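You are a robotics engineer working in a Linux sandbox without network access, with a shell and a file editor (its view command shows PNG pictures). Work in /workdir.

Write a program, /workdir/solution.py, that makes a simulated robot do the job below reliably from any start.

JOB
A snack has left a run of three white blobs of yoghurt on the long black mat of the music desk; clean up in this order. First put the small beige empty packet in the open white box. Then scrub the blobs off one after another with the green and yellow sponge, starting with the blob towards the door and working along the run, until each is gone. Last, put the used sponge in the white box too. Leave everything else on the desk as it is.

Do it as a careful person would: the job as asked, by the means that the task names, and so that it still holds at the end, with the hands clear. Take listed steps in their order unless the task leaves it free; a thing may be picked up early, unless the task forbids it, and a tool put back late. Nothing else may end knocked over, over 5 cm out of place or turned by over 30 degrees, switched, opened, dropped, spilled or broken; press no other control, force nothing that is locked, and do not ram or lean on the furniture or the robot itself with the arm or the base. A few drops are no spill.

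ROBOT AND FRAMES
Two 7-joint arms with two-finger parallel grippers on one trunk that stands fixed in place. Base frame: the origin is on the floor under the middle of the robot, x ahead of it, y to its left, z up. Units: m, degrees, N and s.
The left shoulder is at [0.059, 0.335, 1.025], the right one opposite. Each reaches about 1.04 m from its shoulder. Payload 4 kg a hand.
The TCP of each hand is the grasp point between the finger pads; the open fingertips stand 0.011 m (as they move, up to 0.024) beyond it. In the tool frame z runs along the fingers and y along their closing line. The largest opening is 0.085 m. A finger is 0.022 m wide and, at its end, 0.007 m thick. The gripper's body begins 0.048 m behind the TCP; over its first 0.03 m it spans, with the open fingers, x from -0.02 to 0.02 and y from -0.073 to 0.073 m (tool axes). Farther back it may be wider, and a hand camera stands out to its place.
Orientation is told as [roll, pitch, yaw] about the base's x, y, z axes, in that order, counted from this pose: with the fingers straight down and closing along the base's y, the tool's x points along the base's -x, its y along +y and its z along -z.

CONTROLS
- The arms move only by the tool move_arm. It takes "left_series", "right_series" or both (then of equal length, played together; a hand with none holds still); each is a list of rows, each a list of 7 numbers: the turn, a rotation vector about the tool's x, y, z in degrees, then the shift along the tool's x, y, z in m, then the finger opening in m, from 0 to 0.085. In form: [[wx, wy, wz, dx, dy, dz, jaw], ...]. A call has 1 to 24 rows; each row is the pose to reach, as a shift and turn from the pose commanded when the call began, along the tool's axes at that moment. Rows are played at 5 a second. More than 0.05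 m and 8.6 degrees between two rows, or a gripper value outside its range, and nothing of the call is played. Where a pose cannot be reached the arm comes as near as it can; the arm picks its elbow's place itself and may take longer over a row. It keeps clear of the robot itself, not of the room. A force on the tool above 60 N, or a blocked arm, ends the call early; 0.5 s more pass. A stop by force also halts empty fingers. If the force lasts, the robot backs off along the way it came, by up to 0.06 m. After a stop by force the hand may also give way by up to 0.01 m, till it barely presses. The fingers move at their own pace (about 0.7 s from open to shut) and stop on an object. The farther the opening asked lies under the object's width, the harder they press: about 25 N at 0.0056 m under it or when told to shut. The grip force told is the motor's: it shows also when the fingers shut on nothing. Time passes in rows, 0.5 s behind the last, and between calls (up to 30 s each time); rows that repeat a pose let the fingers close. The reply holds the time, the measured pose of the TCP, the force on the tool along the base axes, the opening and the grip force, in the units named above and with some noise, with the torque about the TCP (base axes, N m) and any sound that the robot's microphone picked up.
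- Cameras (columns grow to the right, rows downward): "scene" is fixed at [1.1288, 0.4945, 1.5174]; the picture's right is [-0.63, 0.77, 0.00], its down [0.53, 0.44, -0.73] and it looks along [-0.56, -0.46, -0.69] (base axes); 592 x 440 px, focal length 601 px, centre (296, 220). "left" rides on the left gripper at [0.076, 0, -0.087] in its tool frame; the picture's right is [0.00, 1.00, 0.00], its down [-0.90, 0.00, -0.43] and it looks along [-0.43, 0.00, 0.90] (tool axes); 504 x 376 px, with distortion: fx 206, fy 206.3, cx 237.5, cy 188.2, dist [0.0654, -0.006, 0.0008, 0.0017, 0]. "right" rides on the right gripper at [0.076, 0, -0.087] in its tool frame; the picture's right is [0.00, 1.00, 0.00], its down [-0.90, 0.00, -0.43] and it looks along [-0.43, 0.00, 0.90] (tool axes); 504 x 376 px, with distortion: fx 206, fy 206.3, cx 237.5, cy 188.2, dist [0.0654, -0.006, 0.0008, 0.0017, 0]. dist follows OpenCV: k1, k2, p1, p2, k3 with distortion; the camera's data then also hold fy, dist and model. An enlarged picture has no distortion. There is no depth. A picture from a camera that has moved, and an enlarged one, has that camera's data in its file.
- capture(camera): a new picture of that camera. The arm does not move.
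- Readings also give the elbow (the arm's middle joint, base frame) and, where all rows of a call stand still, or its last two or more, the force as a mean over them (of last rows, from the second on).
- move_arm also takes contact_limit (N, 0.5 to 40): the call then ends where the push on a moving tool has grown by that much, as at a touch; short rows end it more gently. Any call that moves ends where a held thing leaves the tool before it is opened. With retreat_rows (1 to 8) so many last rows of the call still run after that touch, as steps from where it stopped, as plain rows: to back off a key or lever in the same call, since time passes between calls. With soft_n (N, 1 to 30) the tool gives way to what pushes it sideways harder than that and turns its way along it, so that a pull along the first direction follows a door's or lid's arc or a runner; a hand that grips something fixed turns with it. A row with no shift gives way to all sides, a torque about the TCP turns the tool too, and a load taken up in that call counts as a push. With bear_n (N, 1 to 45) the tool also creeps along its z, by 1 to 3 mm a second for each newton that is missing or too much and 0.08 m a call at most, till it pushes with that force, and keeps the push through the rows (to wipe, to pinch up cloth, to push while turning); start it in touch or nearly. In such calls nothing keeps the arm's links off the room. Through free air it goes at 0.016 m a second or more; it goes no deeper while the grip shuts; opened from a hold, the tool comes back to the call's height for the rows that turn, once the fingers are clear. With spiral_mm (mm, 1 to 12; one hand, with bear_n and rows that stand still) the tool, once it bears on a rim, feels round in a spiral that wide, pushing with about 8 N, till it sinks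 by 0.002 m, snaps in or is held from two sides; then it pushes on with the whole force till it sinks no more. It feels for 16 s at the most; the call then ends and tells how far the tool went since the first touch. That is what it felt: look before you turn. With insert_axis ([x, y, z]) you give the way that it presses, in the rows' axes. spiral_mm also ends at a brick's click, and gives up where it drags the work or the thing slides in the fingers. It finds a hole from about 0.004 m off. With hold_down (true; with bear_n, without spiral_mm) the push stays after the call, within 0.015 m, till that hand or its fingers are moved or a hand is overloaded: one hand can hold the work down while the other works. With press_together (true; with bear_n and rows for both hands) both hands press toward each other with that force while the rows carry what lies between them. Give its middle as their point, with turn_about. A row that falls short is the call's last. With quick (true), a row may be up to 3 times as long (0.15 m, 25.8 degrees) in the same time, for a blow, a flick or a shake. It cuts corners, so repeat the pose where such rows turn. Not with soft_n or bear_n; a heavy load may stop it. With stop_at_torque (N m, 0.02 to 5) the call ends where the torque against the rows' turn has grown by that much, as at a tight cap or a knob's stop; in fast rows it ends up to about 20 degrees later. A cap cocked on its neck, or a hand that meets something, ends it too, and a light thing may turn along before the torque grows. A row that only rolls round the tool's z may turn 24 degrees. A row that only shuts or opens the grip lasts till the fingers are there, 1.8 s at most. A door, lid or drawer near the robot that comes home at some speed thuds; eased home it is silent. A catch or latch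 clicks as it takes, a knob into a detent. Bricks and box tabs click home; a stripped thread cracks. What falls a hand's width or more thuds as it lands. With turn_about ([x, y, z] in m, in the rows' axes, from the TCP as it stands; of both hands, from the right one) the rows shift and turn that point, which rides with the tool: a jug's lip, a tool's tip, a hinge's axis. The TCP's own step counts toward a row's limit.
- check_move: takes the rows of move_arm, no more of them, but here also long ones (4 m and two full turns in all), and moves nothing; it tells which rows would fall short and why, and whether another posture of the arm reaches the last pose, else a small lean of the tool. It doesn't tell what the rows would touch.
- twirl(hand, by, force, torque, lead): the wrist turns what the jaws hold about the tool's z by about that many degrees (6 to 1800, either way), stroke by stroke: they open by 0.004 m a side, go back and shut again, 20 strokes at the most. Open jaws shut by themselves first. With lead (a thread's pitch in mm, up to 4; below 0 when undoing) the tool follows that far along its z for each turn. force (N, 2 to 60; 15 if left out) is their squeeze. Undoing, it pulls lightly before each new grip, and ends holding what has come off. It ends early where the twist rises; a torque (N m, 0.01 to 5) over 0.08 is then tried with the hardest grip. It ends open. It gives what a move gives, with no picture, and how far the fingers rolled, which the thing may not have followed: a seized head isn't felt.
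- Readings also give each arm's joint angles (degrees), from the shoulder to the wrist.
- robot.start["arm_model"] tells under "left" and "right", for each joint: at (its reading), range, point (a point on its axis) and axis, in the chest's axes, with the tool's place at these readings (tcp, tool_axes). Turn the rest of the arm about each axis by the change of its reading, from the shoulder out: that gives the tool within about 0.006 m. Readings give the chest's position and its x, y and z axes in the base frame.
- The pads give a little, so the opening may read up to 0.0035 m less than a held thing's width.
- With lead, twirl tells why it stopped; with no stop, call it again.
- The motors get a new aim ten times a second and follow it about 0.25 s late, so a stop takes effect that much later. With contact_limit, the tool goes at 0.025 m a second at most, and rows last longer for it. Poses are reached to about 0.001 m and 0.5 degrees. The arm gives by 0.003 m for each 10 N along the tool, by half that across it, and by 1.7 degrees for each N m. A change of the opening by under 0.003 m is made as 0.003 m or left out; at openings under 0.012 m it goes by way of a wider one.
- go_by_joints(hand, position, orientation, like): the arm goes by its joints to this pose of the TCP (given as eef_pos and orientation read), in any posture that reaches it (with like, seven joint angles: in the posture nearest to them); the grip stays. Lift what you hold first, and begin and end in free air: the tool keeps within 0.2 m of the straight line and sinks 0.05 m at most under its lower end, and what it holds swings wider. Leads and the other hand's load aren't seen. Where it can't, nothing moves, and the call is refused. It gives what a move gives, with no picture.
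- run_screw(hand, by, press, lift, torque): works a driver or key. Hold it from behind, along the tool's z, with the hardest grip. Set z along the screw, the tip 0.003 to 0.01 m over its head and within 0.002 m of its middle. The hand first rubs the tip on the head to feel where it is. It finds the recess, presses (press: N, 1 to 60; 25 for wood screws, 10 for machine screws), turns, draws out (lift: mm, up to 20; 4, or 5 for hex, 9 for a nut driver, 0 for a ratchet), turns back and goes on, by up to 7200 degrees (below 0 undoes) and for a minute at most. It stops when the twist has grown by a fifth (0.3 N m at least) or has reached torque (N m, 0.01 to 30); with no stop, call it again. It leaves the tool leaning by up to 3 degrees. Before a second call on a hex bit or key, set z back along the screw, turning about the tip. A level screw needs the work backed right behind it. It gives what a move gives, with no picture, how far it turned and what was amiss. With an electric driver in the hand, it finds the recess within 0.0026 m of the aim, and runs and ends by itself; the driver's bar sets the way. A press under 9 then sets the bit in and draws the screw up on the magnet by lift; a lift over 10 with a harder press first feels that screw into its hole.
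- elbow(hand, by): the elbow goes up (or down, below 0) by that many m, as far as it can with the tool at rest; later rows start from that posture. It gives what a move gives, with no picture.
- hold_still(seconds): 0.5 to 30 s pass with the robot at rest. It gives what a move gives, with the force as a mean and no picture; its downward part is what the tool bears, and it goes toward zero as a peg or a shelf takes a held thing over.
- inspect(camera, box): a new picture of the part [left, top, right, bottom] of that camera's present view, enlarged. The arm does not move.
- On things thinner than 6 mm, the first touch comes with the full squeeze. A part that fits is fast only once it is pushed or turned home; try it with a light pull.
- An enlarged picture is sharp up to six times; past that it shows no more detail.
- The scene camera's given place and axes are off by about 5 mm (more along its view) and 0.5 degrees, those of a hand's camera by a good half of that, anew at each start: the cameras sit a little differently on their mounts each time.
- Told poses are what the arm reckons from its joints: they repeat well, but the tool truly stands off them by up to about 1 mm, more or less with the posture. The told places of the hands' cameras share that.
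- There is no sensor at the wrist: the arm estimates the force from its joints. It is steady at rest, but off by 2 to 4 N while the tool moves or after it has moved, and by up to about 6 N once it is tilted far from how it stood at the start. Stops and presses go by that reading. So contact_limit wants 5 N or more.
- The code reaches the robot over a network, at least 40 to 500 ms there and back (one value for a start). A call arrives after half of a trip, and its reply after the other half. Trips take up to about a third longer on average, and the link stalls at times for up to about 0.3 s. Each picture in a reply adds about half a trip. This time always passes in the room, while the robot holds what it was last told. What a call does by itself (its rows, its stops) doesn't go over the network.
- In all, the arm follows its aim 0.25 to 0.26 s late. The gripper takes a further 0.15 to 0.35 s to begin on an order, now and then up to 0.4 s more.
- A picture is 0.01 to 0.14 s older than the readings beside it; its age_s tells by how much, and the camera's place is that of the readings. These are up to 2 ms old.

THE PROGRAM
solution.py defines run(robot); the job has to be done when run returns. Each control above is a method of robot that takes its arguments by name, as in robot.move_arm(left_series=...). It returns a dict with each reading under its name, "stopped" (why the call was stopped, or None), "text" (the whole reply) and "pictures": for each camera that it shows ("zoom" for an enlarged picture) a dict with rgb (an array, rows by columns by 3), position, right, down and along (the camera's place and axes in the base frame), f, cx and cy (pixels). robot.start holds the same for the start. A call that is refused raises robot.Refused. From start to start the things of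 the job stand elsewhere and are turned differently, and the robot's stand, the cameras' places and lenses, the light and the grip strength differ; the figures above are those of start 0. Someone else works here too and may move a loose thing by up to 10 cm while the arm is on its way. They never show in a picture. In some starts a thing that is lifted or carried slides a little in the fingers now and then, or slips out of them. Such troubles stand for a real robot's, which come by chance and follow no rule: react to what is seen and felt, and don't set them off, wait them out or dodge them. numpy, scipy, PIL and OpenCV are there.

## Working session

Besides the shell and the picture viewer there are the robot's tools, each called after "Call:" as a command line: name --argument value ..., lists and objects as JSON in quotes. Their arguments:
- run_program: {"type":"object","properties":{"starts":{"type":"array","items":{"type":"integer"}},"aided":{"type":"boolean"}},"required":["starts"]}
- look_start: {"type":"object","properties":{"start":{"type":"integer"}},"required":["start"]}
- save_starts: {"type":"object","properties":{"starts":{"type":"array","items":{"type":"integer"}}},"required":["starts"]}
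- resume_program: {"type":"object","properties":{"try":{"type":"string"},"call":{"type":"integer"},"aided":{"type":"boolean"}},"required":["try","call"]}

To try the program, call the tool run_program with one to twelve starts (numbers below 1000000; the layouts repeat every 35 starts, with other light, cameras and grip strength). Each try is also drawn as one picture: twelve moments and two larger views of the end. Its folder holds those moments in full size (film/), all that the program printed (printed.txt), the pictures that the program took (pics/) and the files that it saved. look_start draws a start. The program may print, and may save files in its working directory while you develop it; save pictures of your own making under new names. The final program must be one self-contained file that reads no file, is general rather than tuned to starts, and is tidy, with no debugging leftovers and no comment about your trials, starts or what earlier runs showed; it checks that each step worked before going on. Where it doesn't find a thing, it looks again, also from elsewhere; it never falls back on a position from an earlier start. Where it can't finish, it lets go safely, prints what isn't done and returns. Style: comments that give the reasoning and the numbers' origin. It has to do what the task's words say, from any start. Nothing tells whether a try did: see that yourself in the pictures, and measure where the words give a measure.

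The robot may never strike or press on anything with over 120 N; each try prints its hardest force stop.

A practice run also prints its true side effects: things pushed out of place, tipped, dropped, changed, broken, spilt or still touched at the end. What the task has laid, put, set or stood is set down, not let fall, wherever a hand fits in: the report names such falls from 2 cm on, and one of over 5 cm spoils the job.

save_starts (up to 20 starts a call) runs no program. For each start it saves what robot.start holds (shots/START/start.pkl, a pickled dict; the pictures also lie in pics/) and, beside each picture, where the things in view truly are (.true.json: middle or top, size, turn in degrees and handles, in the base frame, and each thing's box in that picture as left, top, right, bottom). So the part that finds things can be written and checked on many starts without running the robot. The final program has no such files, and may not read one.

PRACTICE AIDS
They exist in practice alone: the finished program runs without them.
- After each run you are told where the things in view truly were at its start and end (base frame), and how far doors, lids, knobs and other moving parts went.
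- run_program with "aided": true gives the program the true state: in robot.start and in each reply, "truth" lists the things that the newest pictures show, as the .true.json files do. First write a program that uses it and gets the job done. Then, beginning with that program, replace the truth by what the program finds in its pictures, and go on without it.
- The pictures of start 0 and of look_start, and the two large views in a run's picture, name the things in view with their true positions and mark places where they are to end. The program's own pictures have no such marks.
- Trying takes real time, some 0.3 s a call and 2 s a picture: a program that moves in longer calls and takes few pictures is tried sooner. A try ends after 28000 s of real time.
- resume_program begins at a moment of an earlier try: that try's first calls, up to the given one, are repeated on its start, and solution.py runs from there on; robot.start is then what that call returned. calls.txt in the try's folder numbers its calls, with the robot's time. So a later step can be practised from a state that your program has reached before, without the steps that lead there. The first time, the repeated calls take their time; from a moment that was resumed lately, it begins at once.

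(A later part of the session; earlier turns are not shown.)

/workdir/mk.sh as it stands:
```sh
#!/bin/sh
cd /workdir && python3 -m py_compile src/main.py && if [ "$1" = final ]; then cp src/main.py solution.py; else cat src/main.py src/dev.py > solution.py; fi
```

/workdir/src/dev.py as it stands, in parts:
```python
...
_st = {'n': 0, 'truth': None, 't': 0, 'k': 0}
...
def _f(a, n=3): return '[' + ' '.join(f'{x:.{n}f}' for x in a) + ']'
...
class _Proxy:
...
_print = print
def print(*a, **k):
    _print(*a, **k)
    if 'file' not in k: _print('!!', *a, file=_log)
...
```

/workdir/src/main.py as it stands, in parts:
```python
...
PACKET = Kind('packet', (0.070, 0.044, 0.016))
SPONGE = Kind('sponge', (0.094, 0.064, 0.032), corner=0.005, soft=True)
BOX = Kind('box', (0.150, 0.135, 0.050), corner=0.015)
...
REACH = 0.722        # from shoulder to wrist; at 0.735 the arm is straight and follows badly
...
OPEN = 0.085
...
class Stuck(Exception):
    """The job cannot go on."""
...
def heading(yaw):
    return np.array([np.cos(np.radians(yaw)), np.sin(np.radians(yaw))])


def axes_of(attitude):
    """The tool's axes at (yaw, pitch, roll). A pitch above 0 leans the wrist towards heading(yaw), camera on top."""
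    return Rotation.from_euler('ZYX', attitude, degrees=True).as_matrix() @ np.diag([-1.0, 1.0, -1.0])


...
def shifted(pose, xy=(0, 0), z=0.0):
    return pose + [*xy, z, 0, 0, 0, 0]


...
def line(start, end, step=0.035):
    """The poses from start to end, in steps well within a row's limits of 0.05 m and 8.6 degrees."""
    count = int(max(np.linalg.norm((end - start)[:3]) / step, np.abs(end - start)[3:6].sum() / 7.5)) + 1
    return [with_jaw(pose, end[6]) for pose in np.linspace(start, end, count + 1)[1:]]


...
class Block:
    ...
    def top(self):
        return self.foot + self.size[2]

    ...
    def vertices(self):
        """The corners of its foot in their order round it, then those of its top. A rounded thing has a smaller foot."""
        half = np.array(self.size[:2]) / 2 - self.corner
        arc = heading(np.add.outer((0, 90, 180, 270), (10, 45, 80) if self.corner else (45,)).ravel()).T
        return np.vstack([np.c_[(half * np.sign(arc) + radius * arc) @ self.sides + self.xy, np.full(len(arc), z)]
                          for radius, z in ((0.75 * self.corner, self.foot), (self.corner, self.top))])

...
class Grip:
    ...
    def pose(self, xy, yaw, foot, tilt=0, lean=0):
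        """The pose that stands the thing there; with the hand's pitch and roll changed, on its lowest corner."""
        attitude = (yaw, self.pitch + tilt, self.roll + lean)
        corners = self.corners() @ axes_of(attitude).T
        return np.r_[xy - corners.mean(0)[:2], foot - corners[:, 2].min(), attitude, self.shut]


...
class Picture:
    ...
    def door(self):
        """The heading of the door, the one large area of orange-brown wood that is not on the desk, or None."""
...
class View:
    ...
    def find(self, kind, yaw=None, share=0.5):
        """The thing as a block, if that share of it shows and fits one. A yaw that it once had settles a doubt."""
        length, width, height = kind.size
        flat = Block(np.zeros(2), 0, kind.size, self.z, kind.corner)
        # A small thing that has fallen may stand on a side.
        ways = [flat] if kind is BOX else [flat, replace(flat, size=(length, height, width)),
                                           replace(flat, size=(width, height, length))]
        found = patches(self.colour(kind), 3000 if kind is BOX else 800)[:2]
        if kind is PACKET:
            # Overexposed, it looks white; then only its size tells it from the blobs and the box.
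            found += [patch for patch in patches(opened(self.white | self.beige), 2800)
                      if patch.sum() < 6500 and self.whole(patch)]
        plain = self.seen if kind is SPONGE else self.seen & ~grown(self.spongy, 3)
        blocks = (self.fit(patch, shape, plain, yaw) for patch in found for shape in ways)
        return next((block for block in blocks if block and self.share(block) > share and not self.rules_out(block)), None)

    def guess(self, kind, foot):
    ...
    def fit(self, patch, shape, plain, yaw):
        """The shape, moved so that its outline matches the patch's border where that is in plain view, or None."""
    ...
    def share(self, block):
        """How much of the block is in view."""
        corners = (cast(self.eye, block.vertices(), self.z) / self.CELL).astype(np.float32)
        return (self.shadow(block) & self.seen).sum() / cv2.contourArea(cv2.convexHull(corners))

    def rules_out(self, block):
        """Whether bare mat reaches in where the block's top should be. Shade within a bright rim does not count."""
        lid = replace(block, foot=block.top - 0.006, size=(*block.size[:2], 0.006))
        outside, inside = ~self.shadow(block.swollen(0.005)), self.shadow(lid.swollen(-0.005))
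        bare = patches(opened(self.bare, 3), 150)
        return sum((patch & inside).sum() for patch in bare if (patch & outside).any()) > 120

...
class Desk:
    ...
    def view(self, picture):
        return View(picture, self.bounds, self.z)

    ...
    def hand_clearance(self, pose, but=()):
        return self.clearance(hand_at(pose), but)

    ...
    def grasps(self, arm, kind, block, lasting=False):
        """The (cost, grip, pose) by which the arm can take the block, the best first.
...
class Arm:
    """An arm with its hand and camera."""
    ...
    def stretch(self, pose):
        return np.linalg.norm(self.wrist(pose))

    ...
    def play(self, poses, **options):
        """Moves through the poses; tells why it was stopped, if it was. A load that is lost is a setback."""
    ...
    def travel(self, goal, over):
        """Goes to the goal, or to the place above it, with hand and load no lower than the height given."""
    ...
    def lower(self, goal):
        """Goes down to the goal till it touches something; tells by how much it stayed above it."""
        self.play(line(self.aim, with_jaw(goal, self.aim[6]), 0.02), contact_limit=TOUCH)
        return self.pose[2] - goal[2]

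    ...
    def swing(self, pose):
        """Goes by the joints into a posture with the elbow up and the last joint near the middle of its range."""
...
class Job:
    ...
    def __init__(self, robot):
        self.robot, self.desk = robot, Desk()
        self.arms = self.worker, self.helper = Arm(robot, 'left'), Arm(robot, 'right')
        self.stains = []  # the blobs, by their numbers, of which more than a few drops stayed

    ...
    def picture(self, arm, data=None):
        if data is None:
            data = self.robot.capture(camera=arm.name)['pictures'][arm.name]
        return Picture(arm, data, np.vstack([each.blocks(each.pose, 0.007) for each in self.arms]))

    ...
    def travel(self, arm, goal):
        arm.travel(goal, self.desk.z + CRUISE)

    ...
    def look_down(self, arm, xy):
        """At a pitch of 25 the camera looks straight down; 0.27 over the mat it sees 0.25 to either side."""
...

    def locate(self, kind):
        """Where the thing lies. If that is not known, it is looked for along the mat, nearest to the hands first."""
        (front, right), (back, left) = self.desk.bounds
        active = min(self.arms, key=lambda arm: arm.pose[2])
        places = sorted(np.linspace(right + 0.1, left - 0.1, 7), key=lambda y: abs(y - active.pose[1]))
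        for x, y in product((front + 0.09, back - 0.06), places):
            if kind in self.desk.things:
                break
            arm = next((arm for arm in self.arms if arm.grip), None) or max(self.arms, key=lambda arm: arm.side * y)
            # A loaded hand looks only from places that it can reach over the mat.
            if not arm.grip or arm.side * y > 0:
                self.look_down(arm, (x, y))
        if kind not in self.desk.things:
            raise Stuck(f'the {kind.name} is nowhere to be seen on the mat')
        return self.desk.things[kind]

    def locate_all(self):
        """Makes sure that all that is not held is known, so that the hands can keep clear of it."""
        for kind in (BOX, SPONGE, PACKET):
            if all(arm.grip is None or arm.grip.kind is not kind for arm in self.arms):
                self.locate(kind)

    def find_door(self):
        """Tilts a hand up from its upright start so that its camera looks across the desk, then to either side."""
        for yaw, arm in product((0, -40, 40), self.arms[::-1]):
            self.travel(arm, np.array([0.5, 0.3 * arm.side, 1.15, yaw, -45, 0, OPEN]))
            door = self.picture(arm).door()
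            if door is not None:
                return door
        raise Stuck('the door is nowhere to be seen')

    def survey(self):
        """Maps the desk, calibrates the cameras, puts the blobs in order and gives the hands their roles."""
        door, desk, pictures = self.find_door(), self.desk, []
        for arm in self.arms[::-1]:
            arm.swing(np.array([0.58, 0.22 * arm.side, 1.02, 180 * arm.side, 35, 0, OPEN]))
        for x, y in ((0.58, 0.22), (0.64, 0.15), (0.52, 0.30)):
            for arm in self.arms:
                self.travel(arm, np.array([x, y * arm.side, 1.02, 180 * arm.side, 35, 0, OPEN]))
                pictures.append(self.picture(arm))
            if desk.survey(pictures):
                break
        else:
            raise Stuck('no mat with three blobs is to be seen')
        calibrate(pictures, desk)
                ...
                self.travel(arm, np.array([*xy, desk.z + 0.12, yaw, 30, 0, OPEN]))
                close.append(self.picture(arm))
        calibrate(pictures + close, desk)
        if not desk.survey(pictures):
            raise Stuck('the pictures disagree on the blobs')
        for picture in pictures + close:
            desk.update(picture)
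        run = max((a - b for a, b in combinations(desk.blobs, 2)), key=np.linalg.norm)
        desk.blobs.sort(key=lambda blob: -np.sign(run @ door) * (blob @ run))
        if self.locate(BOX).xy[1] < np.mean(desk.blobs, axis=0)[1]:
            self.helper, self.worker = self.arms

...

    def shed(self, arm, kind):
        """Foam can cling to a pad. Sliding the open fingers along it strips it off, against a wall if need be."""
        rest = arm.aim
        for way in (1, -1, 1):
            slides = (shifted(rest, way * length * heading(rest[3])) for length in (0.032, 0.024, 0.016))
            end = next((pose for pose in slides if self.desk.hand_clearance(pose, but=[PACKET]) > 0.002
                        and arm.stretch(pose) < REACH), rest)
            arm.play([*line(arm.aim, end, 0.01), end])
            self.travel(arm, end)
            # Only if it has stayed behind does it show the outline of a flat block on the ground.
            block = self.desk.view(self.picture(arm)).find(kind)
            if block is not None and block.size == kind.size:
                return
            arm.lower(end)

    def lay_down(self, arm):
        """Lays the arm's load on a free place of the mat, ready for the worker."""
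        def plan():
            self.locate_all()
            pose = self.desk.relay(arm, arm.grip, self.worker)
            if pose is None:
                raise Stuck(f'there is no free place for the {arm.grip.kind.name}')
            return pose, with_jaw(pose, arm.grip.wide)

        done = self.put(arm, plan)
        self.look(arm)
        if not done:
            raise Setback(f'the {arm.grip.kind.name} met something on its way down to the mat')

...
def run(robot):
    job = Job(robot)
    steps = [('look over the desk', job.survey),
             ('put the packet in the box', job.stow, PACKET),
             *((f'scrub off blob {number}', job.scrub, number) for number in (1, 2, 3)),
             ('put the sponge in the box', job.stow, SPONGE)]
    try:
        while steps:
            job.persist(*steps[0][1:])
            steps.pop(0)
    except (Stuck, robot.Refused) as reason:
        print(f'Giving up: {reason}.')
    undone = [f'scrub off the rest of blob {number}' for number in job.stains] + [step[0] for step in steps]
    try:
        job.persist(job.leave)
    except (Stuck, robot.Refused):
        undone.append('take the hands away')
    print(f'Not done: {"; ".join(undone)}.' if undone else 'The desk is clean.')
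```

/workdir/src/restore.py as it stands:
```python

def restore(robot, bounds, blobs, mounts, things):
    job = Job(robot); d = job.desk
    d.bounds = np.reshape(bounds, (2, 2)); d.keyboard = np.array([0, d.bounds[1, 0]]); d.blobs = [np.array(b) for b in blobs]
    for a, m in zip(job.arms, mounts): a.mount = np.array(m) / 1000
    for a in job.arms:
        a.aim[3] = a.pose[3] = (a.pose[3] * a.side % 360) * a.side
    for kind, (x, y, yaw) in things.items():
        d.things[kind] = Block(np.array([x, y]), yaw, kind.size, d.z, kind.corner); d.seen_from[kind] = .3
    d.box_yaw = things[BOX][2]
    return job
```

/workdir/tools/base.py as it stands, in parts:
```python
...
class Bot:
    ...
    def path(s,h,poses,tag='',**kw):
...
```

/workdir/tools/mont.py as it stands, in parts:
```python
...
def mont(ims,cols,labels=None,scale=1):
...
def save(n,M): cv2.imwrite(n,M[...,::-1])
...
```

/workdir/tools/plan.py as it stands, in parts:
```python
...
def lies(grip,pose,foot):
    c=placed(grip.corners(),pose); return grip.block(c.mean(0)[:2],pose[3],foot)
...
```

Call:
resume_program --try "019_start34" --call 80 --aided true

```text
start 34: the program ran to its end; ended at 164 s after 11 calls; force stops 0; side effects: none; picture: runs/021_start34/film.png
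truly, at the start (base frame, m): empty packet middle [0.784, -0.078, 0.761], turned 9.0 degrees; storage box middle [0.692, 0.304, 0.778], turned -48.0 degrees; sponge middle [0.765, 0.06, 0.769]; desk mat middle [0.744, 0.044, 0.751], turned -90.0 degrees; cooler power button middle [0.363, 0.489, 0.76], slid to -0.0 (shut 0.0, open 0.001); short adapter cable middle [0.826, -0.002, 0.757], turned -90.0 degrees; cooler speed button middle [0.331, 0.518, 0.76], slid to -0.0 (shut 0.0, open 0.001); microphone middle [0.944, 0.266, 0.945], turned to 0.0 degrees (shut 0.0, open 60.0)
truly, at the end (base frame, m): empty packet middle [0.714, 0.271, 0.765], turned 49.0 degrees; storage box middle [0.691, 0.303, 0.778], turned -47.0 degrees; sponge middle [0.671, 0.324, 0.773]; lowest g piano key middle [0.923, 0.295, 0.793], turned to -0.0 degrees (shut 0.0, open 3.0); lowest a piano key middle [0.923, 0.27, 0.793], turned to -0.0 degrees (shut 0.0, open 3.0); lowest f piano key middle [0.924, 0.32, 0.793], turned to -0.0 degrees (shut 0.0, open 3.0); lowest b piano key middle [0.923, 0.245, 0.793], turned to -0.0 degrees (shut 0.0, open 3.0); desk mat middle [0.744, 0.044, 0.751], turned -90.0 degrees; low c piano key middle [0.923, 0.226, 0.793], turned to -0.0 degrees (shut 0.0, open 3.0); low d piano key middle [0.923, 0.201, 0.793], turned to -0.0 degrees (shut 0.0, open 3.0); low e piano key middle [0.922, 0.175, 0.793], turned to -0.0 degrees (shut 0.0, open 3.0); low f piano key middle [0.921, 0.157, 0.793], turned to -0.0 degrees (shut 0.0, open 3.0); lowest g sharp piano key middle [0.958, 0.282, 0.8], turned to -0.0 degrees (shut 0.0, open 3.0); lowest f sharp piano key middle [0.958, 0.308, 0.8], turned to -0.0 degrees (shut 0.0, open 3.0); lowest a sharp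 piano key middle [0.957, 0.256, 0.8], turned to -0.0 degrees (shut 0.0, open 3.0); microphone middle [0.944, 0.266, 0.945], turned to 0.0 degrees (shut 0.0, open 60.0)
truly, parts that move: cooler power button slides from 0 (shut) to 1 (open) mm: -0 at the start, -0 to -0 on the way, -0 at the end; cooler speed button slides from 0 (shut) to 1 (open) mm: -0 at the start, -0 to -0 on the way, -0 at the end; microphone turns from 0 (shut) to 60 (open) degrees: 0 at the start, 0 to 0 on the way, 0 at the end; lowest f piano key turns from 0 (shut) to 3 (open) degrees: -0 at the start, -0 to -0 on the way, -0 at the end; lowest g piano key turns from 0 (shut) to 3 (open) degrees: -0 at the start, -0 to -0 on the way, -0 at the end; lowest e piano key turns from 0 (shut) to 3 (open) degrees: -0 at the start, -0 to -0 on the way, -0 at the end; lowest a piano key turns from 0 (shut) to 3 (open) degrees: -0 at the start, -0 to -0 on the way, -0 at the end; lowest d piano key turns from 0 (shut) to 3 (open) degrees: -0 at the start, -0 to -0 on the way, -0 at the end
start [0.6566 0.2919 0.7950] 75.9 sponge [0.6660 0.3070 0.7740] [0.763, 0.764, 0.775, 0.786] 0.792
up 0.009 [0.6563 0.2921 0.8037] 75.9 sponge [0.6650 0.3080 0.7800] [0.774, 0.776, 0.786, 0.784] 0.804
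up 0.018 [0.6566 0.2919 0.8128] 75.9 sponge [0.6660 0.3090 0.7860] [0.785, 0.79, 0.786, 0.783] 0.816
up 0.027 [0.6561 0.2917 0.8212] 75.9 sponge [0.6660 0.3110 0.7920] [0.795, 0.803, 0.787, 0.781] 0.827
up 0.036 [0.6562 0.2916 0.8302] 75.9 sponge [0.6710 0.3240 0.7730] [0.774, 0.786, 0.776, 0.786] 0.789
up 0.045 [0.6561 0.2917 0.8397] 75.9 sponge [0.6710 0.3240 0.7730] [0.774, 0.786, 0.776, 0.786] 0.789
```

```bash
cd /workdir && cat > src/exp3.py <<'E'

def run(robot):
    robot = _Proxy(robot)
    L = Arm(robot, 'left')
    L.aim[6] = 0.076
    def show(tag):
        robot.inspect(camera='left', box=[110, 130, 370, 330])
        robot.capture(camera='left')
        s = _st['truth'].get('sponge')
        ax = axes_of(L.pose[3:6])
        _print(tag, _f(L.pose[:3], 4), f'{L.pose[6]*1000:.1f}', 'sponge', _f(s['centre'], 4), 'tool', _f((s['centre'] - L.pose[:3]) @ ax * 1000, 0), [c[2] for c in s['corners']], s['top_z'])
    show('start')
    rest = L.aim.copy()
    for d, z in ((0.032, 0), (0.0, 0.0), (-0.024, 0.0), (0.0, 0.012), (0.03, 0.012), (0, 0.045)):
        e = shifted(rest, d * heading(rest[3]), z); L.play([*line(L.aim, e, 0.01), e]); show(f'slid {d} {z}')
E
cat src/main.py src/dev.py src/exp3.py > solution.py
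```

```text
(no output)
```

Call:
resume_program --try "019_start34" --call 79 --aided true

```text
start 34: the program ran to its end; ended at 170 s after 20 calls; force stops 0; side effects: none; picture: runs/022_start34/film.png
truly, at the start (base frame, m): empty packet middle [0.784, -0.078, 0.761], turned 9.0 degrees; storage box middle [0.692, 0.304, 0.778], turned -48.0 degrees; sponge middle [0.765, 0.06, 0.769]; desk mat middle [0.744, 0.044, 0.751], turned -90.0 degrees; cooler power button middle [0.363, 0.489, 0.76], slid to -0.0 (shut 0.0, open 0.001); short adapter cable middle [0.826, -0.002, 0.757], turned -90.0 degrees; cooler speed button middle [0.331, 0.518, 0.76], slid to -0.0 (shut 0.0, open 0.001); microphone middle [0.944, 0.266, 0.945], turned to 0.0 degrees (shut 0.0, open 60.0)
truly, at the end (base frame, m): empty packet middle [0.716, 0.272, 0.765], turned 46.0 degrees; storage box middle [0.693, 0.304, 0.778], turned -48.0 degrees; sponge middle [0.682, 0.327, 0.773]; lowest g piano key middle [0.923, 0.295, 0.793], turned to -0.0 degrees (shut 0.0, open 3.0); lowest f piano key middle [0.924, 0.32, 0.793], turned to -0.0 degrees (shut 0.0, open 3.0); lowest e piano key middle [0.925, 0.339, 0.793], turned to -0.0 degrees (shut 0.0, open 3.0); lowest a piano key middle [0.923, 0.27, 0.793], turned to -0.0 degrees (shut 0.0, open 3.0); lowest b piano key middle [0.923, 0.245, 0.793], turned to -0.0 degrees (shut 0.0, open 3.0); low c piano key middle [0.923, 0.226, 0.793], turned to -0.0 degrees (shut 0.0, open 3.0); low d piano key middle [0.923, 0.201, 0.793], turned to -0.0 degrees (shut 0.0, open 3.0); lowest f sharp piano key middle [0.958, 0.308, 0.8], turned to -0.0 degrees (shut 0.0, open 3.0); lowest g sharp piano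 key middle [0.958, 0.282, 0.8], turned to -0.0 degrees (shut 0.0, open 3.0); low e piano key middle [0.922, 0.175, 0.793], turned to -0.0 degrees (shut 0.0, open 3.0); lowest a sharp piano key middle [0.957, 0.256, 0.8], turned to -0.0 degrees (shut 0.0, open 3.0); microphone middle [0.944, 0.266, 0.945], turned to 0.0 degrees (shut 0.0, open 60.0); desk mat middle [0.744, 0.044, 0.751], turned -90.0 degrees
truly, parts that move: cooler power button slides from 0 (shut) to 1 (open) mm: -0 at the start, -0 to -0 on the way, -0 at the end; cooler speed button slides from 0 (shut) to 1 (open) mm: -0 at the start, -0 to -0 on the way, -0 at the end; microphone turns from 0 (shut) to 60 (open) degrees: 0 at the start, 0 to 0 on the way, 0 at the end; lowest f piano key turns from 0 (shut) to 3 (open) degrees: -0 at the start, -0 to -0 on the way, -0 at the end; lowest g piano key turns from 0 (shut) to 3 (open) degrees: -0 at the start, -0 to -0 on the way, -0 at the end; lowest e piano key turns from 0 (shut) to 3 (open) degrees: -0 at the start, -0 to -0 on the way, -0 at the end; lowest a piano key turns from 0 (shut) to 3 (open) degrees: -0 at the start, -0 to -0 on the way, -0 at the end; lowest d piano key turns from 0 (shut) to 3 (open) degrees: -0 at the start, -0 to -0 on the way, -0 at the end
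start [0.6796 0.3134 0.7943] 75.9 sponge [0.6760 0.3180 0.7730] tool [-7 -6 20] [0.786, 0.76, 0.76, 0.774] 0.789
slid 0.032 0 [0.6562 0.2917 0.7948] 75.9 sponge [0.6650 0.3080 0.7740] tool [9 -6 26] [0.764, 0.764, 0.786, 0.786] 0.792
slid 0.0 0.0 [0.6796 0.3136 0.7945] 75.9 sponge [0.6770 0.3190 0.7730] tool [-6 -6 21] [0.786, 0.786, 0.76, 0.76] 0.789
slid -0.024 0.0 [0.6973 0.3294 0.7947] 75.9 sponge [0.6900 0.3310 0.7740] tool [-11 -6 18] [0.786, 0.785, 0.762, 0.762] 0.79
slid 0.0 0.012 [0.6797 0.3135 0.8072] 75.9 sponge [0.6820 0.3270 0.7730] tool [-2 -8 36] [0.786, 0.786, 0.786, 0.786] 0.789
slid 0.03 0.012 [0.6580 0.2930 0.8072] 75.9 sponge [0.6820 0.3270 0.7730] tool [26 -9 46] [0.786, 0.786, 0.786, 0.786] 0.789
slid 0 0.045 [0.6795 0.3135 0.8399] 75.9 sponge [0.6820 0.3270 0.7730] tool [-13 -8 67] [0.786, 0.786, 0.786, 0.786] 0.789
```

```bash
cd /workdir && python3 - <<'E'
import sys,glob,cv2; sys.path.insert(0,'tools'); import mont
f=sorted(glob.glob('runs/022_start34/pics/*_zoom.png'))[-7:][:6]
mont.save('view/a.png',mont.mont([cv2.resize(cv2.imread(x)[...,::-1],(520,400)) for x in f],3,[x[-12:-4] for x in f]))
E
```

```text
(no output)
```

View /workdir/view/a.png

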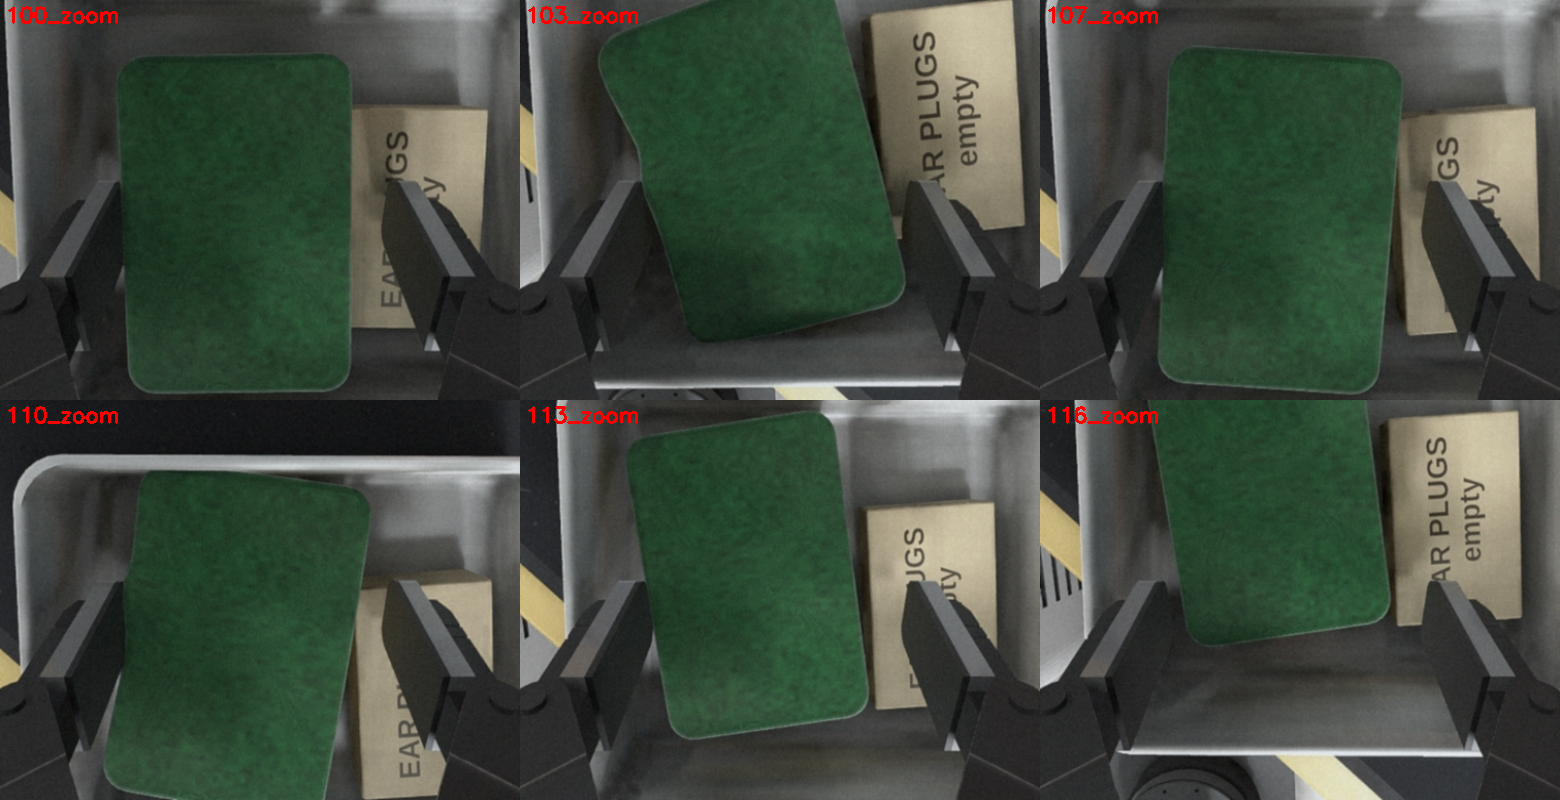

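```bash
cd /workdir && cp src/main.py src/main_v14.py && python3 - <<'E'
s=open('src/main.py').read()
a=s.index("    def shed(self, arm, kind):"); b=s.index("    def lay_down(self, arm):")
s=s[:a]+'''    def shed(self, arm, kind):
        """Foam can cling to a pad. Sliding the open fingers to and fro strips it off, against a wall if need be."""
        rest = arm.aim
        way = [rest]
        # The last slides rise by 12 mm, so that a sponge that hangs on lets go from low down.
        for side, rise in ((1, 0), (-1, 0), (1, 0.012), (-1, 0.012)):
            ends = (shifted(rest, side * length * heading(rest[3]), rise) for length in (0.032, 0.024, 0.016))
            end = next((pose for pose in ends if self.desk.hand_clearance(pose, but=[PACKET]) > 0.002
                        and arm.stretch(pose) < REACH), shifted(rest, z=rise))
            way += [*line(way[-1], end, 0.016), end]
        for _ in range(3):
            arm.play(way)
            self.travel(arm, rest)
            # Only if it has stayed behind does it show the outline of a flat block on the ground.
            block = self.desk.view(self.picture(arm)).find(kind)
            if block is not None and block.size == kind.size or arm.lower(rest) > 0.01:
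                return

'''+s[b:]
open('src/main.py','w').write(s)
E
grep survey runs/019_start19/log.txt | tail -1 | cut -c1-300; grep -h 'box \[' runs/019_start19/log.txt | tail -2 | cut -c1-200
cat > src/exp3.py <<'E'

def run(robot):
    robot = _Proxy(robot)
    if robot.start['left_eef_pos'][0] < 0.7:
        job = restore(robot, [0.624, -0.397, 0.857, 0.483], [], [[0.0, -0.3, 2.6, -0.7, 2.1, 0.1], [0] * 6], {BOX: (.693, .303, 133)})
    else:
        job = restore(robot, [0.624, -0.397, 0.857, 0.483], [], [[0] * 6, [0] * 6], {BOX: (.729, .298, 147)})
    L = job.arms[0]; L.aim[6] = 0.076
    play = L.play
    def slow(poses, **kw):
        r = play(poses, **kw)
        robot.capture(camera='left'); s = _st['truth'].get('sponge')
        _print(len(poses), _f(L.pose[:3], 4), 'sponge', _f(s['centre'], 4), s['top_z'])
        return r
    L.play = slow
    job.shed(L, SPONGE)
E
cat src/main.py src/dev.py src/restore.py src/exp3.py > solution.py
```

```text
   survey 0.753 [0.625 -0.396 0.859 0.484] ['[0.672 -0.111]', '[0.672 -0.021]', '[0.672 0.070]'] left ['[3.2 -0.6 2.2 -3.5 1.8 0.6]', '[2.0 -0.4 -1.0 -4.7 13.0 -3.0]']
34   look9 l packet [0.682 0.164] y24 h16 f0 err[0 0]z8 0; sponge [0.766 0.060] y90 h32 f0 err[1 0]z16 ; box [0.731 0.301] y145 h50 f0 err[1 -2]z25 0
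97   look18 l packet [0.763 0.274] y64 h16 f3 err[2 -0]z12 1; sponge [0.707 0.314] y65 h32 f3 err[1 1]z20 ; box [0.729 0.298] y147 h50 f0 err[1 0]z25 0
```

Call:
resume_program --try "019_start34" --call 79 --aided true

```text
start 34: the program ran to its end; ended at 165 s after 5 calls; force stops 0; side effects: none; picture: runs/023_start34/film.png
truly, at the start (base frame, m): empty packet middle [0.784, -0.078, 0.761], turned 9.0 degrees; storage box middle [0.692, 0.304, 0.778], turned -48.0 degrees; sponge middle [0.765, 0.06, 0.769]; desk mat middle [0.744, 0.044, 0.751], turned -90.0 degrees; cooler power button middle [0.363, 0.489, 0.76], slid to -0.0 (shut 0.0, open 0.001); short adapter cable middle [0.826, -0.002, 0.757], turned -90.0 degrees; cooler speed button middle [0.331, 0.518, 0.76], slid to -0.0 (shut 0.0, open 0.001); microphone middle [0.944, 0.266, 0.945], turned to 0.0 degrees (shut 0.0, open 60.0)
truly, at the end (base frame, m): empty packet middle [0.723, 0.274, 0.765], turned 45.0 degrees; storage box middle [0.702, 0.307, 0.778], turned -50.0 degrees; sponge middle [0.686, 0.343, 0.773]; lowest g piano key middle [0.923, 0.295, 0.793], turned to -0.0 degrees (shut 0.0, open 3.0); lowest f piano key middle [0.924, 0.32, 0.793], turned to -0.0 degrees (shut 0.0, open 3.0); lowest e piano key middle [0.925, 0.339, 0.793], turned to -0.0 degrees (shut 0.0, open 3.0); lowest a piano key middle [0.923, 0.27, 0.793], turned to -0.0 degrees (shut 0.0, open 3.0); lowest b piano key middle [0.923, 0.245, 0.793], turned to -0.0 degrees (shut 0.0, open 3.0); low c piano key middle [0.923, 0.226, 0.793], turned to -0.0 degrees (shut 0.0, open 3.0); low d piano key middle [0.923, 0.201, 0.793], turned to -0.0 degrees (shut 0.0, open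 3.0); lowest f sharp piano key middle [0.958, 0.308, 0.8], turned to -0.0 degrees (shut 0.0, open 3.0); lowest g sharp piano key middle [0.958, 0.282, 0.8], turned to -0.0 degrees (shut 0.0, open 3.0); low e piano key middle [0.922, 0.175, 0.793], turned to -0.0 degrees (shut 0.0, open 3.0); lowest a sharp piano key middle [0.957, 0.256, 0.8], turned to -0.0 degrees (shut 0.0, open 3.0); microphone middle [0.944, 0.266, 0.945], turned to 0.0 degrees (shut 0.0, open 60.0); desk mat middle [0.744, 0.044, 0.751], turned -90.0 degrees
truly, parts that move: cooler power button slides from 0 (shut) to 1 (open) mm: -0 at the start, -0 to -0 on the way, -0 at the end; cooler speed button slides from 0 (shut) to 1 (open) mm: -0 at the start, -0 to -0 on the way, -0 at the end; microphone turns from 0 (shut) to 60 (open) degrees: 0 at the start, 0 to 0 on the way, 0 at the end; lowest f piano key turns from 0 (shut) to 3 (open) degrees: -0 at the start, -0 to -0 on the way, -0 at the end; lowest g piano key turns from 0 (shut) to 3 (open) degrees: -0 at the start, -0 to -0 on the way, -0 at the end; lowest e piano key turns from 0 (shut) to 3 (open) degrees: -0 at the start, -0 to -0 on the way, -0 at the end; lowest a piano key turns from 0 (shut) to 3 (open) degrees: -0 at the start, -0 to -0 on the way, -0 at the end; lowest d piano key turns from 0 (shut) to 3 (open) degrees: -0 at the start, -0 to -0 on the way, -0 at the end
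23 [0.7031 0.3353 0.8063] sponge [0.6960 0.3400 0.7780] 0.799
4 [0.6802 0.3131 0.8413] sponge [0.6860 0.3430 0.7730] 0.789
```

Call:
resume_program --try "019_start19" --call 91 --aided true

```text
start 19: the program ran to its end; ended at 187 s after 5 calls; force stops 0; side effects: none; picture: runs/024_start19/film.png
truly, at the start (base frame, m): empty packet middle [0.706, -0.223, 0.761], turned 66.0 degrees; storage box middle [0.73, 0.303, 0.778], turned 145.0 degrees; sponge middle [0.765, 0.06, 0.769]; cooler power button middle [0.363, 0.489, 0.76], slid to -0.0 (shut 0.0, open 0.001); desk mat middle [0.744, 0.044, 0.751], turned -90.0 degrees; phone middle [0.741, -0.444, 0.755], turned -91.0 degrees; cooler speed button middle [0.331, 0.518, 0.76], slid to -0.0 (shut 0.0, open 0.001)
truly, at the end (base frame, m): empty packet middle [0.769, 0.278, 0.765], turned 57.0 degrees; storage box middle [0.736, 0.307, 0.778], turned 143.0 degrees; sponge middle [0.718, 0.336, 0.773]; lowest g piano key middle [0.923, 0.295, 0.793], turned to -0.0 degrees (shut 0.0, open 3.0); lowest f piano key middle [0.924, 0.32, 0.793], turned to -0.0 degrees (shut 0.0, open 3.0); lowest a piano key middle [0.923, 0.27, 0.793], turned to -0.0 degrees (shut 0.0, open 3.0); lowest e piano key middle [0.925, 0.339, 0.793], turned to -0.0 degrees (shut 0.0, open 3.0); lowest b piano key middle [0.923, 0.245, 0.793], turned to -0.0 degrees (shut 0.0, open 3.0); lowest d piano key middle [0.926, 0.364, 0.793], turned to -0.0 degrees (shut 0.0, open 3.0); low c piano key middle [0.923, 0.227, 0.793], turned to -0.0 degrees (shut 0.0, open 3.0); lowest c piano key middle [0.926, 0.39, 0.793], turned to -0.0 degrees (shut 0.0, open 3.0); low d piano key middle [0.923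, 0.201, 0.793], turned to -0.0 degrees (shut 0.0, open 3.0); lowest f sharp piano key middle [0.958, 0.309, 0.8], turned to -0.0 degrees (shut 0.0, open 3.0); low e piano key middle [0.922, 0.176, 0.793], turned to -0.0 degrees (shut 0.0, open 3.0); lowest a sharp piano key middle [0.957, 0.256, 0.8], turned to -0.0 degrees (shut 0.0, open 3.0); lowest d sharp piano key middle [0.959, 0.35, 0.8], turned to -0.0 degrees (shut 0.0, open 3.0)
truly, parts that move: cooler power button slides from 0 (shut) to 1 (open) mm: -0 at the start, -0 to -0 on the way, -0 at the end; cooler speed button slides from 0 (shut) to 1 (open) mm: -0 at the start, -0 to -0 on the way, -0 at the end; high a piano key turns from 0 (shut) to 3 (open) degrees: -0 at the start, -0 to -0 on the way, -0 at the end; high b piano key turns from 0 (shut) to 3 (open) degrees: -0 at the start, -0 to -0 on the way, -0 at the end; high g piano key turns from 0 (shut) to 3 (open) degrees: -0 at the start, -0 to -0 on the way, -0 at the end; highest c piano key turns from 0 (shut) to 3 (open) degrees: -0 at the start, -0 to -0 on the way, -0 at the end; high f piano key turns from 0 (shut) to 3 (open) degrees: -0 at the start, -0 to -0 on the way, -0 at the end; highest d piano key turns from 0 (shut) to 3 (open) degrees: -0 at the start, -0 to -0 on the way, -0 at the end
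20 [0.7369 0.3313 0.8067] sponge [0.7280 0.3330 0.7780] 0.798
4 [0.7184 0.3049 0.8403] sponge [0.7180 0.3360 0.7730] 0.789
```

```bash
cd /workdir && python3 - <<'E'
s=open('src/main.py').read()
a=s.index("    def shed(self, arm, kind):"); b=s.index("    def lay_down(self, arm):")
s=s[:a]+'''    def shed(self, arm, kind):
        """Foam can cling to a pad. Sliding the open fingers to and fro strips it off, against a wall if need be."""
        rest = arm.aim
        way = [rest]
        # The slide towards the wrist rises by 15 mm, so that a sponge that hangs on lets go from low down.
        for length, rise in ((-0.020, 0), (0.032, 0.015)):
            ends = (shifted(rest, share * length * heading(rest[3]), rise) for share in (1, 0.75, 0.5))
            end = next((pose for pose in ends if self.desk.hand_clearance(pose, but=[PACKET]) > 0.002
                        and arm.stretch(pose) < REACH), shifted(rest, z=rise))
            way += [*line(way[-1], end, 0.01), end]
        for _ in range(3):
            arm.play(way)
            self.travel(arm, arm.aim)
            # Only if it has stayed behind does it show the outline of a flat block on the ground.
            block = self.desk.view(self.picture(arm)).find(kind)
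            if block is not None and block.size == kind.size or arm.lower(rest) > 0.01:
                return

'''+s[b:]
open('src/main.py','w').write(s)
E
cat src/main.py src/dev.py src/restore.py src/exp3.py > solution.py
```

```text
(no output)
```

Call:
resume_program --try "019_start34" --call 79 --aided true

```text
start 34: the program ran to its end; ended at 162 s after 5 calls; force stops 0; side effects: none; picture: runs/025_start34/film.png
truly, at the start (base frame, m): empty packet middle [0.784, -0.078, 0.761], turned 9.0 degrees; storage box middle [0.692, 0.304, 0.778], turned -48.0 degrees; sponge middle [0.765, 0.06, 0.769]; desk mat middle [0.744, 0.044, 0.751], turned -90.0 degrees; cooler power button middle [0.363, 0.489, 0.76], slid to -0.0 (shut 0.0, open 0.001); short adapter cable middle [0.826, -0.002, 0.757], turned -90.0 degrees; cooler speed button middle [0.331, 0.518, 0.76], slid to -0.0 (shut 0.0, open 0.001); microphone middle [0.944, 0.266, 0.945], turned to 0.0 degrees (shut 0.0, open 60.0)
truly, at the end (base frame, m): empty packet middle [0.712, 0.276, 0.765], turned 42.0 degrees; storage box middle [0.692, 0.304, 0.778], turned -48.0 degrees; sponge middle [0.678, 0.318, 0.773]; lowest g piano key middle [0.923, 0.295, 0.793], turned to -0.0 degrees (shut 0.0, open 3.0); lowest a piano key middle [0.923, 0.27, 0.793], turned to -0.0 degrees (shut 0.0, open 3.0); lowest f piano key middle [0.924, 0.32, 0.793], turned to -0.0 degrees (shut 0.0, open 3.0); lowest b piano key middle [0.923, 0.245, 0.793], turned to -0.0 degrees (shut 0.0, open 3.0); desk mat middle [0.744, 0.044, 0.751], turned -90.0 degrees; low c piano key middle [0.923, 0.226, 0.793], turned to -0.0 degrees (shut 0.0, open 3.0); low d piano key middle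 [0.923, 0.201, 0.793], turned to -0.0 degrees (shut 0.0, open 3.0); low e piano key middle [0.922, 0.175, 0.793], turned to -0.0 degrees (shut 0.0, open 3.0); low f piano key middle [0.921, 0.157, 0.793], turned to -0.0 degrees (shut 0.0, open 3.0); lowest g sharp piano key middle [0.958, 0.282, 0.8], turned to -0.0 degrees (shut 0.0, open 3.0); lowest f sharp piano key middle [0.958, 0.308, 0.8], turned to -0.0 degrees (shut 0.0, open 3.0); lowest a sharp piano key middle [0.957, 0.256, 0.8], turned to -0.0 degrees (shut 0.0, open 3.0); microphone middle [0.944, 0.266, 0.945], turned to 0.0 degrees (shut 0.0, open 60.0)
truly, parts that move: cooler power button slides from 0 (shut) to 1 (open) mm: -0 at the start, -0 to -0 on the way, -0 at the end; cooler speed button slides from 0 (shut) to 1 (open) mm: -0 at the start, -0 to -0 on the way, -0 at the end; microphone turns from 0 (shut) to 60 (open) degrees: 0 at the start, 0 to 0 on the way, 0 at the end; lowest f piano key turns from 0 (shut) to 3 (open) degrees: -0 at the start, -0 to -0 on the way, -0 at the end; lowest g piano key turns from 0 (shut) to 3 (open) degrees: -0 at the start, -0 to -0 on the way, -0 at the end; lowest e piano key turns from 0 (shut) to 3 (open) degrees: -0 at the start, -0 to -0 on the way, -0 at the end; lowest a piano key turns from 0 (shut) to 3 (open) degrees: -0 at the start, -0 to -0 on the way, -0 at the end; lowest d piano key turns from 0 (shut) to 3 (open) degrees: -0 at the start, -0 to -0 on the way, -0 at the end
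11 [0.6560 0.2912 0.8100] sponge [0.6780 0.3180 0.7730] 0.789
4 [0.6566 0.2923 0.8405] sponge [0.6780 0.3180 0.7730] 0.789
```

Call:
resume_program --try "019_start19" --call 91 --aided true

```text
start 19: the program ran to its end; ended at 186 s after 5 calls; force stops 0; side effects: none; picture: runs/026_start19/film.png
truly, at the start (base frame, m): empty packet middle [0.706, -0.223, 0.761], turned 66.0 degrees; storage box middle [0.73, 0.303, 0.778], turned 145.0 degrees; sponge middle [0.765, 0.06, 0.769]; cooler power button middle [0.363, 0.489, 0.76], slid to -0.0 (shut 0.0, open 0.001); desk mat middle [0.744, 0.044, 0.751], turned -90.0 degrees; phone middle [0.741, -0.444, 0.755], turned -91.0 degrees; cooler speed button middle [0.331, 0.518, 0.76], slid to -0.0 (shut 0.0, open 0.001)
truly, at the end (base frame, m): empty packet middle [0.762, 0.273, 0.765], turned 61.0 degrees; storage box middle [0.728, 0.298, 0.778], turned 147.0 degrees; sponge middle [0.707, 0.308, 0.773]; lowest a piano key middle [0.923, 0.27, 0.793], turned to -0.0 degrees (shut 0.0, open 3.0); lowest g piano key middle [0.923, 0.295, 0.793], turned to -0.0 degrees (shut 0.0, open 3.0); lowest b piano key middle [0.923, 0.245, 0.793], turned to -0.0 degrees (shut 0.0, open 3.0); lowest f piano key middle [0.924, 0.32, 0.793], turned to -0.0 degrees (shut 0.0, open 3.0); low c piano key middle [0.923, 0.227, 0.793], turned to -0.0 degrees (shut 0.0, open 3.0); lowest e piano key middle [0.925, 0.339, 0.793], turned to -0.0 degrees (shut 0.0, open 3.0); low d piano key middle [0.923, 0.201, 0.793], turned to -0.0 degrees (shut 0.0, open 3.0); low e piano key middle [0.922, 0.176, 0.793], turned to -0.0 degrees (shut 0.0, open 3.0); desk mat middle [0.744, 0.044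, 0.751], turned -90.0 degrees; lowest a sharp piano key middle [0.957, 0.256, 0.8], turned to -0.0 degrees (shut 0.0, open 3.0); lowest f sharp piano key middle [0.958, 0.309, 0.8], turned to -0.0 degrees (shut 0.0, open 3.0); microphone middle [0.944, 0.266, 0.945], turned to 0.0 degrees (shut 0.0, open 60.0); low c sharp piano key middle [0.956, 0.214, 0.8], turned to -0.0 degrees (shut 0.0, open 3.0)
truly, parts that move: cooler power button slides from 0 (shut) to 1 (open) mm: -0 at the start, -0 to -0 on the way, -0 at the end; cooler speed button slides from 0 (shut) to 1 (open) mm: -0 at the start, -0 to -0 on the way, -0 at the end; lowest g piano key turns from 0 (shut) to 3 (open) degrees: -0 at the start, -0 to -0 on the way, -0 at the end; lowest f piano key turns from 0 (shut) to 3 (open) degrees: -0 at the start, -0 to -0 on the way, -0 at the end; lowest a piano key turns from 0 (shut) to 3 (open) degrees: -0 at the start, -0 to -0 on the way, -0 at the end; lowest e piano key turns from 0 (shut) to 3 (open) degrees: -0 at the start, -0 to -0 on the way, -0 at the end; lowest b piano key turns from 0 (shut) to 3 (open) degrees: -0 at the start, -0 to -0 on the way, -0 at the end; low c piano key turns from 0 (shut) to 3 (open) degrees: -0 at the start, -0 to -0 on the way, -0 at the end
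12 [0.7012 0.2792 0.8100] sponge [0.7030 0.2970 0.7810] 0.806
4 [0.7011 0.2795 0.8404] sponge [0.7070 0.3080 0.7730] 0.789
```

```bash
cd /workdir && python3 - <<'E'
s=open('src/main.py').read()
def rep(a,b):
    global s
    assert s.count(a)==1,(s.count(a),a)
    s=s.replace(a,b)
rep('''            if block is not None and block.size == kind.size or arm.lower(rest) > 0.01:
                return
''','''            if block is not None and block.size == kind.size:
                return
            # What stops the fingers on their way back lies under them, and so does not hang on them either.
            if arm.lower(rest) > 0.01:
                return
''')
rep('''        self.stains = []  # the blobs''','''        self.door = None  # the heading in which it lies
        self.stains = []  # the blobs''')
rep('''            door = self.picture(arm).door()
            if door is not None:
                return door
        raise Stuck('the door is nowhere to be seen')
''','''            self.door = self.picture(arm).door()
            if self.door is not None:
                return
        raise Stuck('the door is nowhere to be seen')

    def turn_hand(self, arm):
        """Turns the hand half round. That way it can lean to reach out, with its camera on top and clear of things."""
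        for x, y, z in ((0.58, 0.22, 1.02), (0.52, 0.32, 1.08), (0.46, 0.42, 1.08)):
            try:
                return arm.swing(np.array([x, y * arm.side, z, 180 * arm.side, 35, 0, OPEN]))
            except self.robot.Refused:
                self.travel(arm, np.array([0.5, (y + 0.05) * arm.side, 1.1, 0, 0, 0, OPEN]))
        raise Stuck(f'the {arm.name} hand cannot be turned round')
''')
rep('''        door, desk, pictures = self.find_door(), self.desk, []
        for arm in self.arms[::-1]:
            arm.swing(np.array([0.58, 0.22 * arm.side, 1.02, 180 * arm.side, 35, 0, OPEN]))
''','''        desk, pictures = self.desk, []
''')
rep("np.sign(run @ door)","np.sign(run @ self.door)")
rep('''    steps = [('look over the desk', job.survey),
''','''    steps = [('find the door', job.find_door),
             *((f'turn the {arm.name} hand round', job.turn_hand, arm) for arm in job.arms[::-1]),
             ('look over the desk', job.survey),
''')
open('src/main.py','w').write(s)
E
awk 'length>120 {print FILENAME":"FNR": "length": "$0}' src/main.py; python3 -m pyflakes src/main.py 2>&1 | head; grep -n -i -E 'start [0-9]|trial|earlier run|tried|debug|TODO' src/main.py
```

```text
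src/main.py:128: 121:         """The corners of its foot in their order round it, then those of its top. A rounded thing has a smaller foot."""
src/main.py:358: 123:         return next((block for block in blocks if block and self.share(block) > share and not self.rules_out(block)), None)
src/main.py:527: 121:         """The block, which was seen as if on the mat, on what truly bears it: the mat, the box's floor or the sponge."""
src/main.py:557: 122:         ends = np.r_[self.bounds[:, 1] + (-0.015, 0.015), self.things[BOX].vertices()[:, 1] if BOX in self.things else []]
src/main.py:1035: 122:         options = [(cost + 4, arm, grip, pose) for arm in self.arms for cost, grip, pose in desk.grasps(arm, kind, block)]
python3.13: No module named pyflakes
43:    """A step went wrong and may be tried again after a new look."""
```

```bash
cd /workdir && python3 - <<'E'
s=open('src/main.py').read()
def rep(a,b):
    global s
    assert s.count(a)==1,(s.count(a),a)
    s=s.replace(a,b)
rep('''"""The corners of its foot in their order round it, then those of its top. A rounded thing has a smaller foot."""''',
    '''"""The corners of its foot, in order round it, then those of its top. A rounded thing has a smaller foot."""''')
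rep('''        blocks = (self.fit(patch, shape, plain, yaw) for patch in found for shape in ways)
        return next((block for block in blocks if block and self.share(block) > share and not self.rules_out(block)), None)
''','''        for patch, shape in product(found, ways):
            block = self.fit(patch, shape, plain, yaw)
            if block and self.share(block) > share and not self.rules_out(block):
                return block
        return None
''')
rep('''"""The block, which was seen as if on the mat, on what truly bears it: the mat, the box's floor or the sponge."""''',
    '''"""The block, which was seen as if on the mat, on what bears it: the mat, the box's floor or the sponge."""''')
rep('''        ends = np.r_[self.bounds[:, 1] + (-0.015, 0.015), self.things[BOX].vertices()[:, 1] if BOX in self.things else []]
''','''        box = self.things[BOX].vertices()[:, 1] if BOX in self.things else []
        ends = np.r_[self.bounds[:, 1] + (-0.015, 0.015), box]
''')
rep('''        options = [(cost + 4, arm, grip, pose) for arm in self.arms for cost, grip, pose in desk.grasps(arm, kind, block)]
''','''        options = [(cost + 4, arm, grip, pose)
                   for arm in self.arms for cost, grip, pose in desk.grasps(arm, kind, block)]
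''')
rep('''    def locate(self, kind):
        """Where the thing lies. If that is not known, it is looked for along the mat, nearest to the hands first."""
''','''    def search(self, kind):
        """Unless it is known where the thing lies, looks for it along the mat, nearest to the hands first."""
''')
rep('''                self.look_down(arm, (x, y))
        if kind not in self.desk.things:
''','''                self.look_down(arm, (x, y))

    def locate(self, kind):
        self.search(kind)
        if kind not in self.desk.things:
''')
rep('''        """Makes sure that all that is not held is known, so that the hands can keep clear of it."""
        for kind in (BOX, SPONGE, PACKET):
            if all(arm.grip is None or arm.grip.kind is not kind for arm in self.arms):
                self.locate(kind)
''','''        """Looks for all that is not held, so that the hands can keep clear of it. Without the box nothing goes."""
        for kind in (BOX, SPONGE, PACKET):
            if all(arm.grip is None or arm.grip.kind is not kind for arm in self.arms):
                self.search(kind)
        self.locate(BOX)
''')
rep('''    except (Stuck, robot.Refused) as reason:
        print(f'Giving up: {reason}.')
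''','''    except Exception as reason:  # whatever it was, the load has to be set down and the hands taken away
        print(f'Giving up: {reason}.')
''')
open('src/main.py','w').write(s)
E
awk 'length>120 {print FILENAME":"FNR": "length": "$0}' src/main.py
python3 - <<'E'
import ast,re
src=open('/workdir/src/main.py').read(); t=ast.parse(src)
names=[n.name for n in ast.walk(t) if isinstance(n,(ast.FunctionDef,ast.ClassDef))]+[x.id for n in t.body if isinstance(n,ast.Assign) for x in n.targets if isinstance(x,ast.Name)]
print('used once:',[n for n in names if len(re.findall(r'\b'+n+r'\b',src))<2])
for f in ast.walk(t):
    if isinstance(f,ast.FunctionDef):
        st={n.id for n in ast.walk(f) if isinstance(n,ast.Name) and isinstance(n.ctx,ast.Store)}|{a.arg for a in f.args.args}
        ld={n.id for n in ast.walk(f) if isinstance(n,ast.Name) and isinstance(n.ctx,ast.Load)}
        u=st-ld-{'_','self'}
        if u: print(f.name,u)
E
./mk.sh && python3 tools/plan.py "range(0,35,5)" 2>&1 | tail -12 | cut -c1-200
```

```text
used once: []
0 [0. 0.] 1.0s r:p y-167 p20 r0 w44 | -> [0.68 0.12] y-200 | l:p y160 p15 r0 w44 | box y232 dp0 dr10 off30 | l:s y90 p35 r0 w64 | s160/0/14 | s160/0/14 | s160/0/14 | box y232 dp-10 dr0 off33
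5 [0.05 0.05] 0.9s r:p y-172 p15 r0 w44 | -> [ 0.73 -0.21] y-219 | l:p y141 p30 r0 w44 | box y232 dp-5 dr10 off30 | l:s y90 p30 r-8 w64 | s160/0/14 | s160/0/14 | s160/0/14 | box y232 dp-5 dr0 off33
10 [0.05 0.  ] 0.9s r:p y-165 p15 r0 w44 | -> [0.73 0.1 ] y-160 | l:p y200 p15 r0 w44 | box y101 dp0 dr-10 off30 | l:s y90 p30 r-11 w64 | s160/0/14 | s160/0/14 | s160/0/14 | box y101 dp-15 dr0 off27
15 [0. 0.] 1.1s r:p y-173 p15 r0 w44 | -> [0.68 0.1 ] y-181 | l:p y179 p15 r0 w44 | box y143 dp0 dr10 off30 | l:s y90 p35 r0 w64 | s160/0/14 | s160/0/14 | s160/0/14 | box y143 dp-10 dr0 off33
20 [0.   0.05] 0.7s l:p y177 p35 r0 w44 | box y180 dp-5 dr10 off30 | l:s y90 p30 r0 w64 | s160/0/14 | s160/0/14 | s160/0/14 | box y180 dp-5 dr10 off24 STACK
25 [-0.05  0.05] 1.1s r:p y-129 p35 r0 w44 | -> [0.63 0.17] y-197 | l:p y163 p15 r0 w44 | box y198 dp0 dr10 off30 | l:s y90 p30 r0 w64 | s160/0/14 | s160/0/14 | s160/0/14 | box y198 dp-10 dr0 off33
30 [0.   0.05] 0.6s l:p y136 p20 r0 w44 | box y99 dp0 dr10 off30 | l:s y90 p30 r0 w64 | s160/0/14 | s160/0/14 | s160/0/14 | box y99 dp-10 dr0 off33
```

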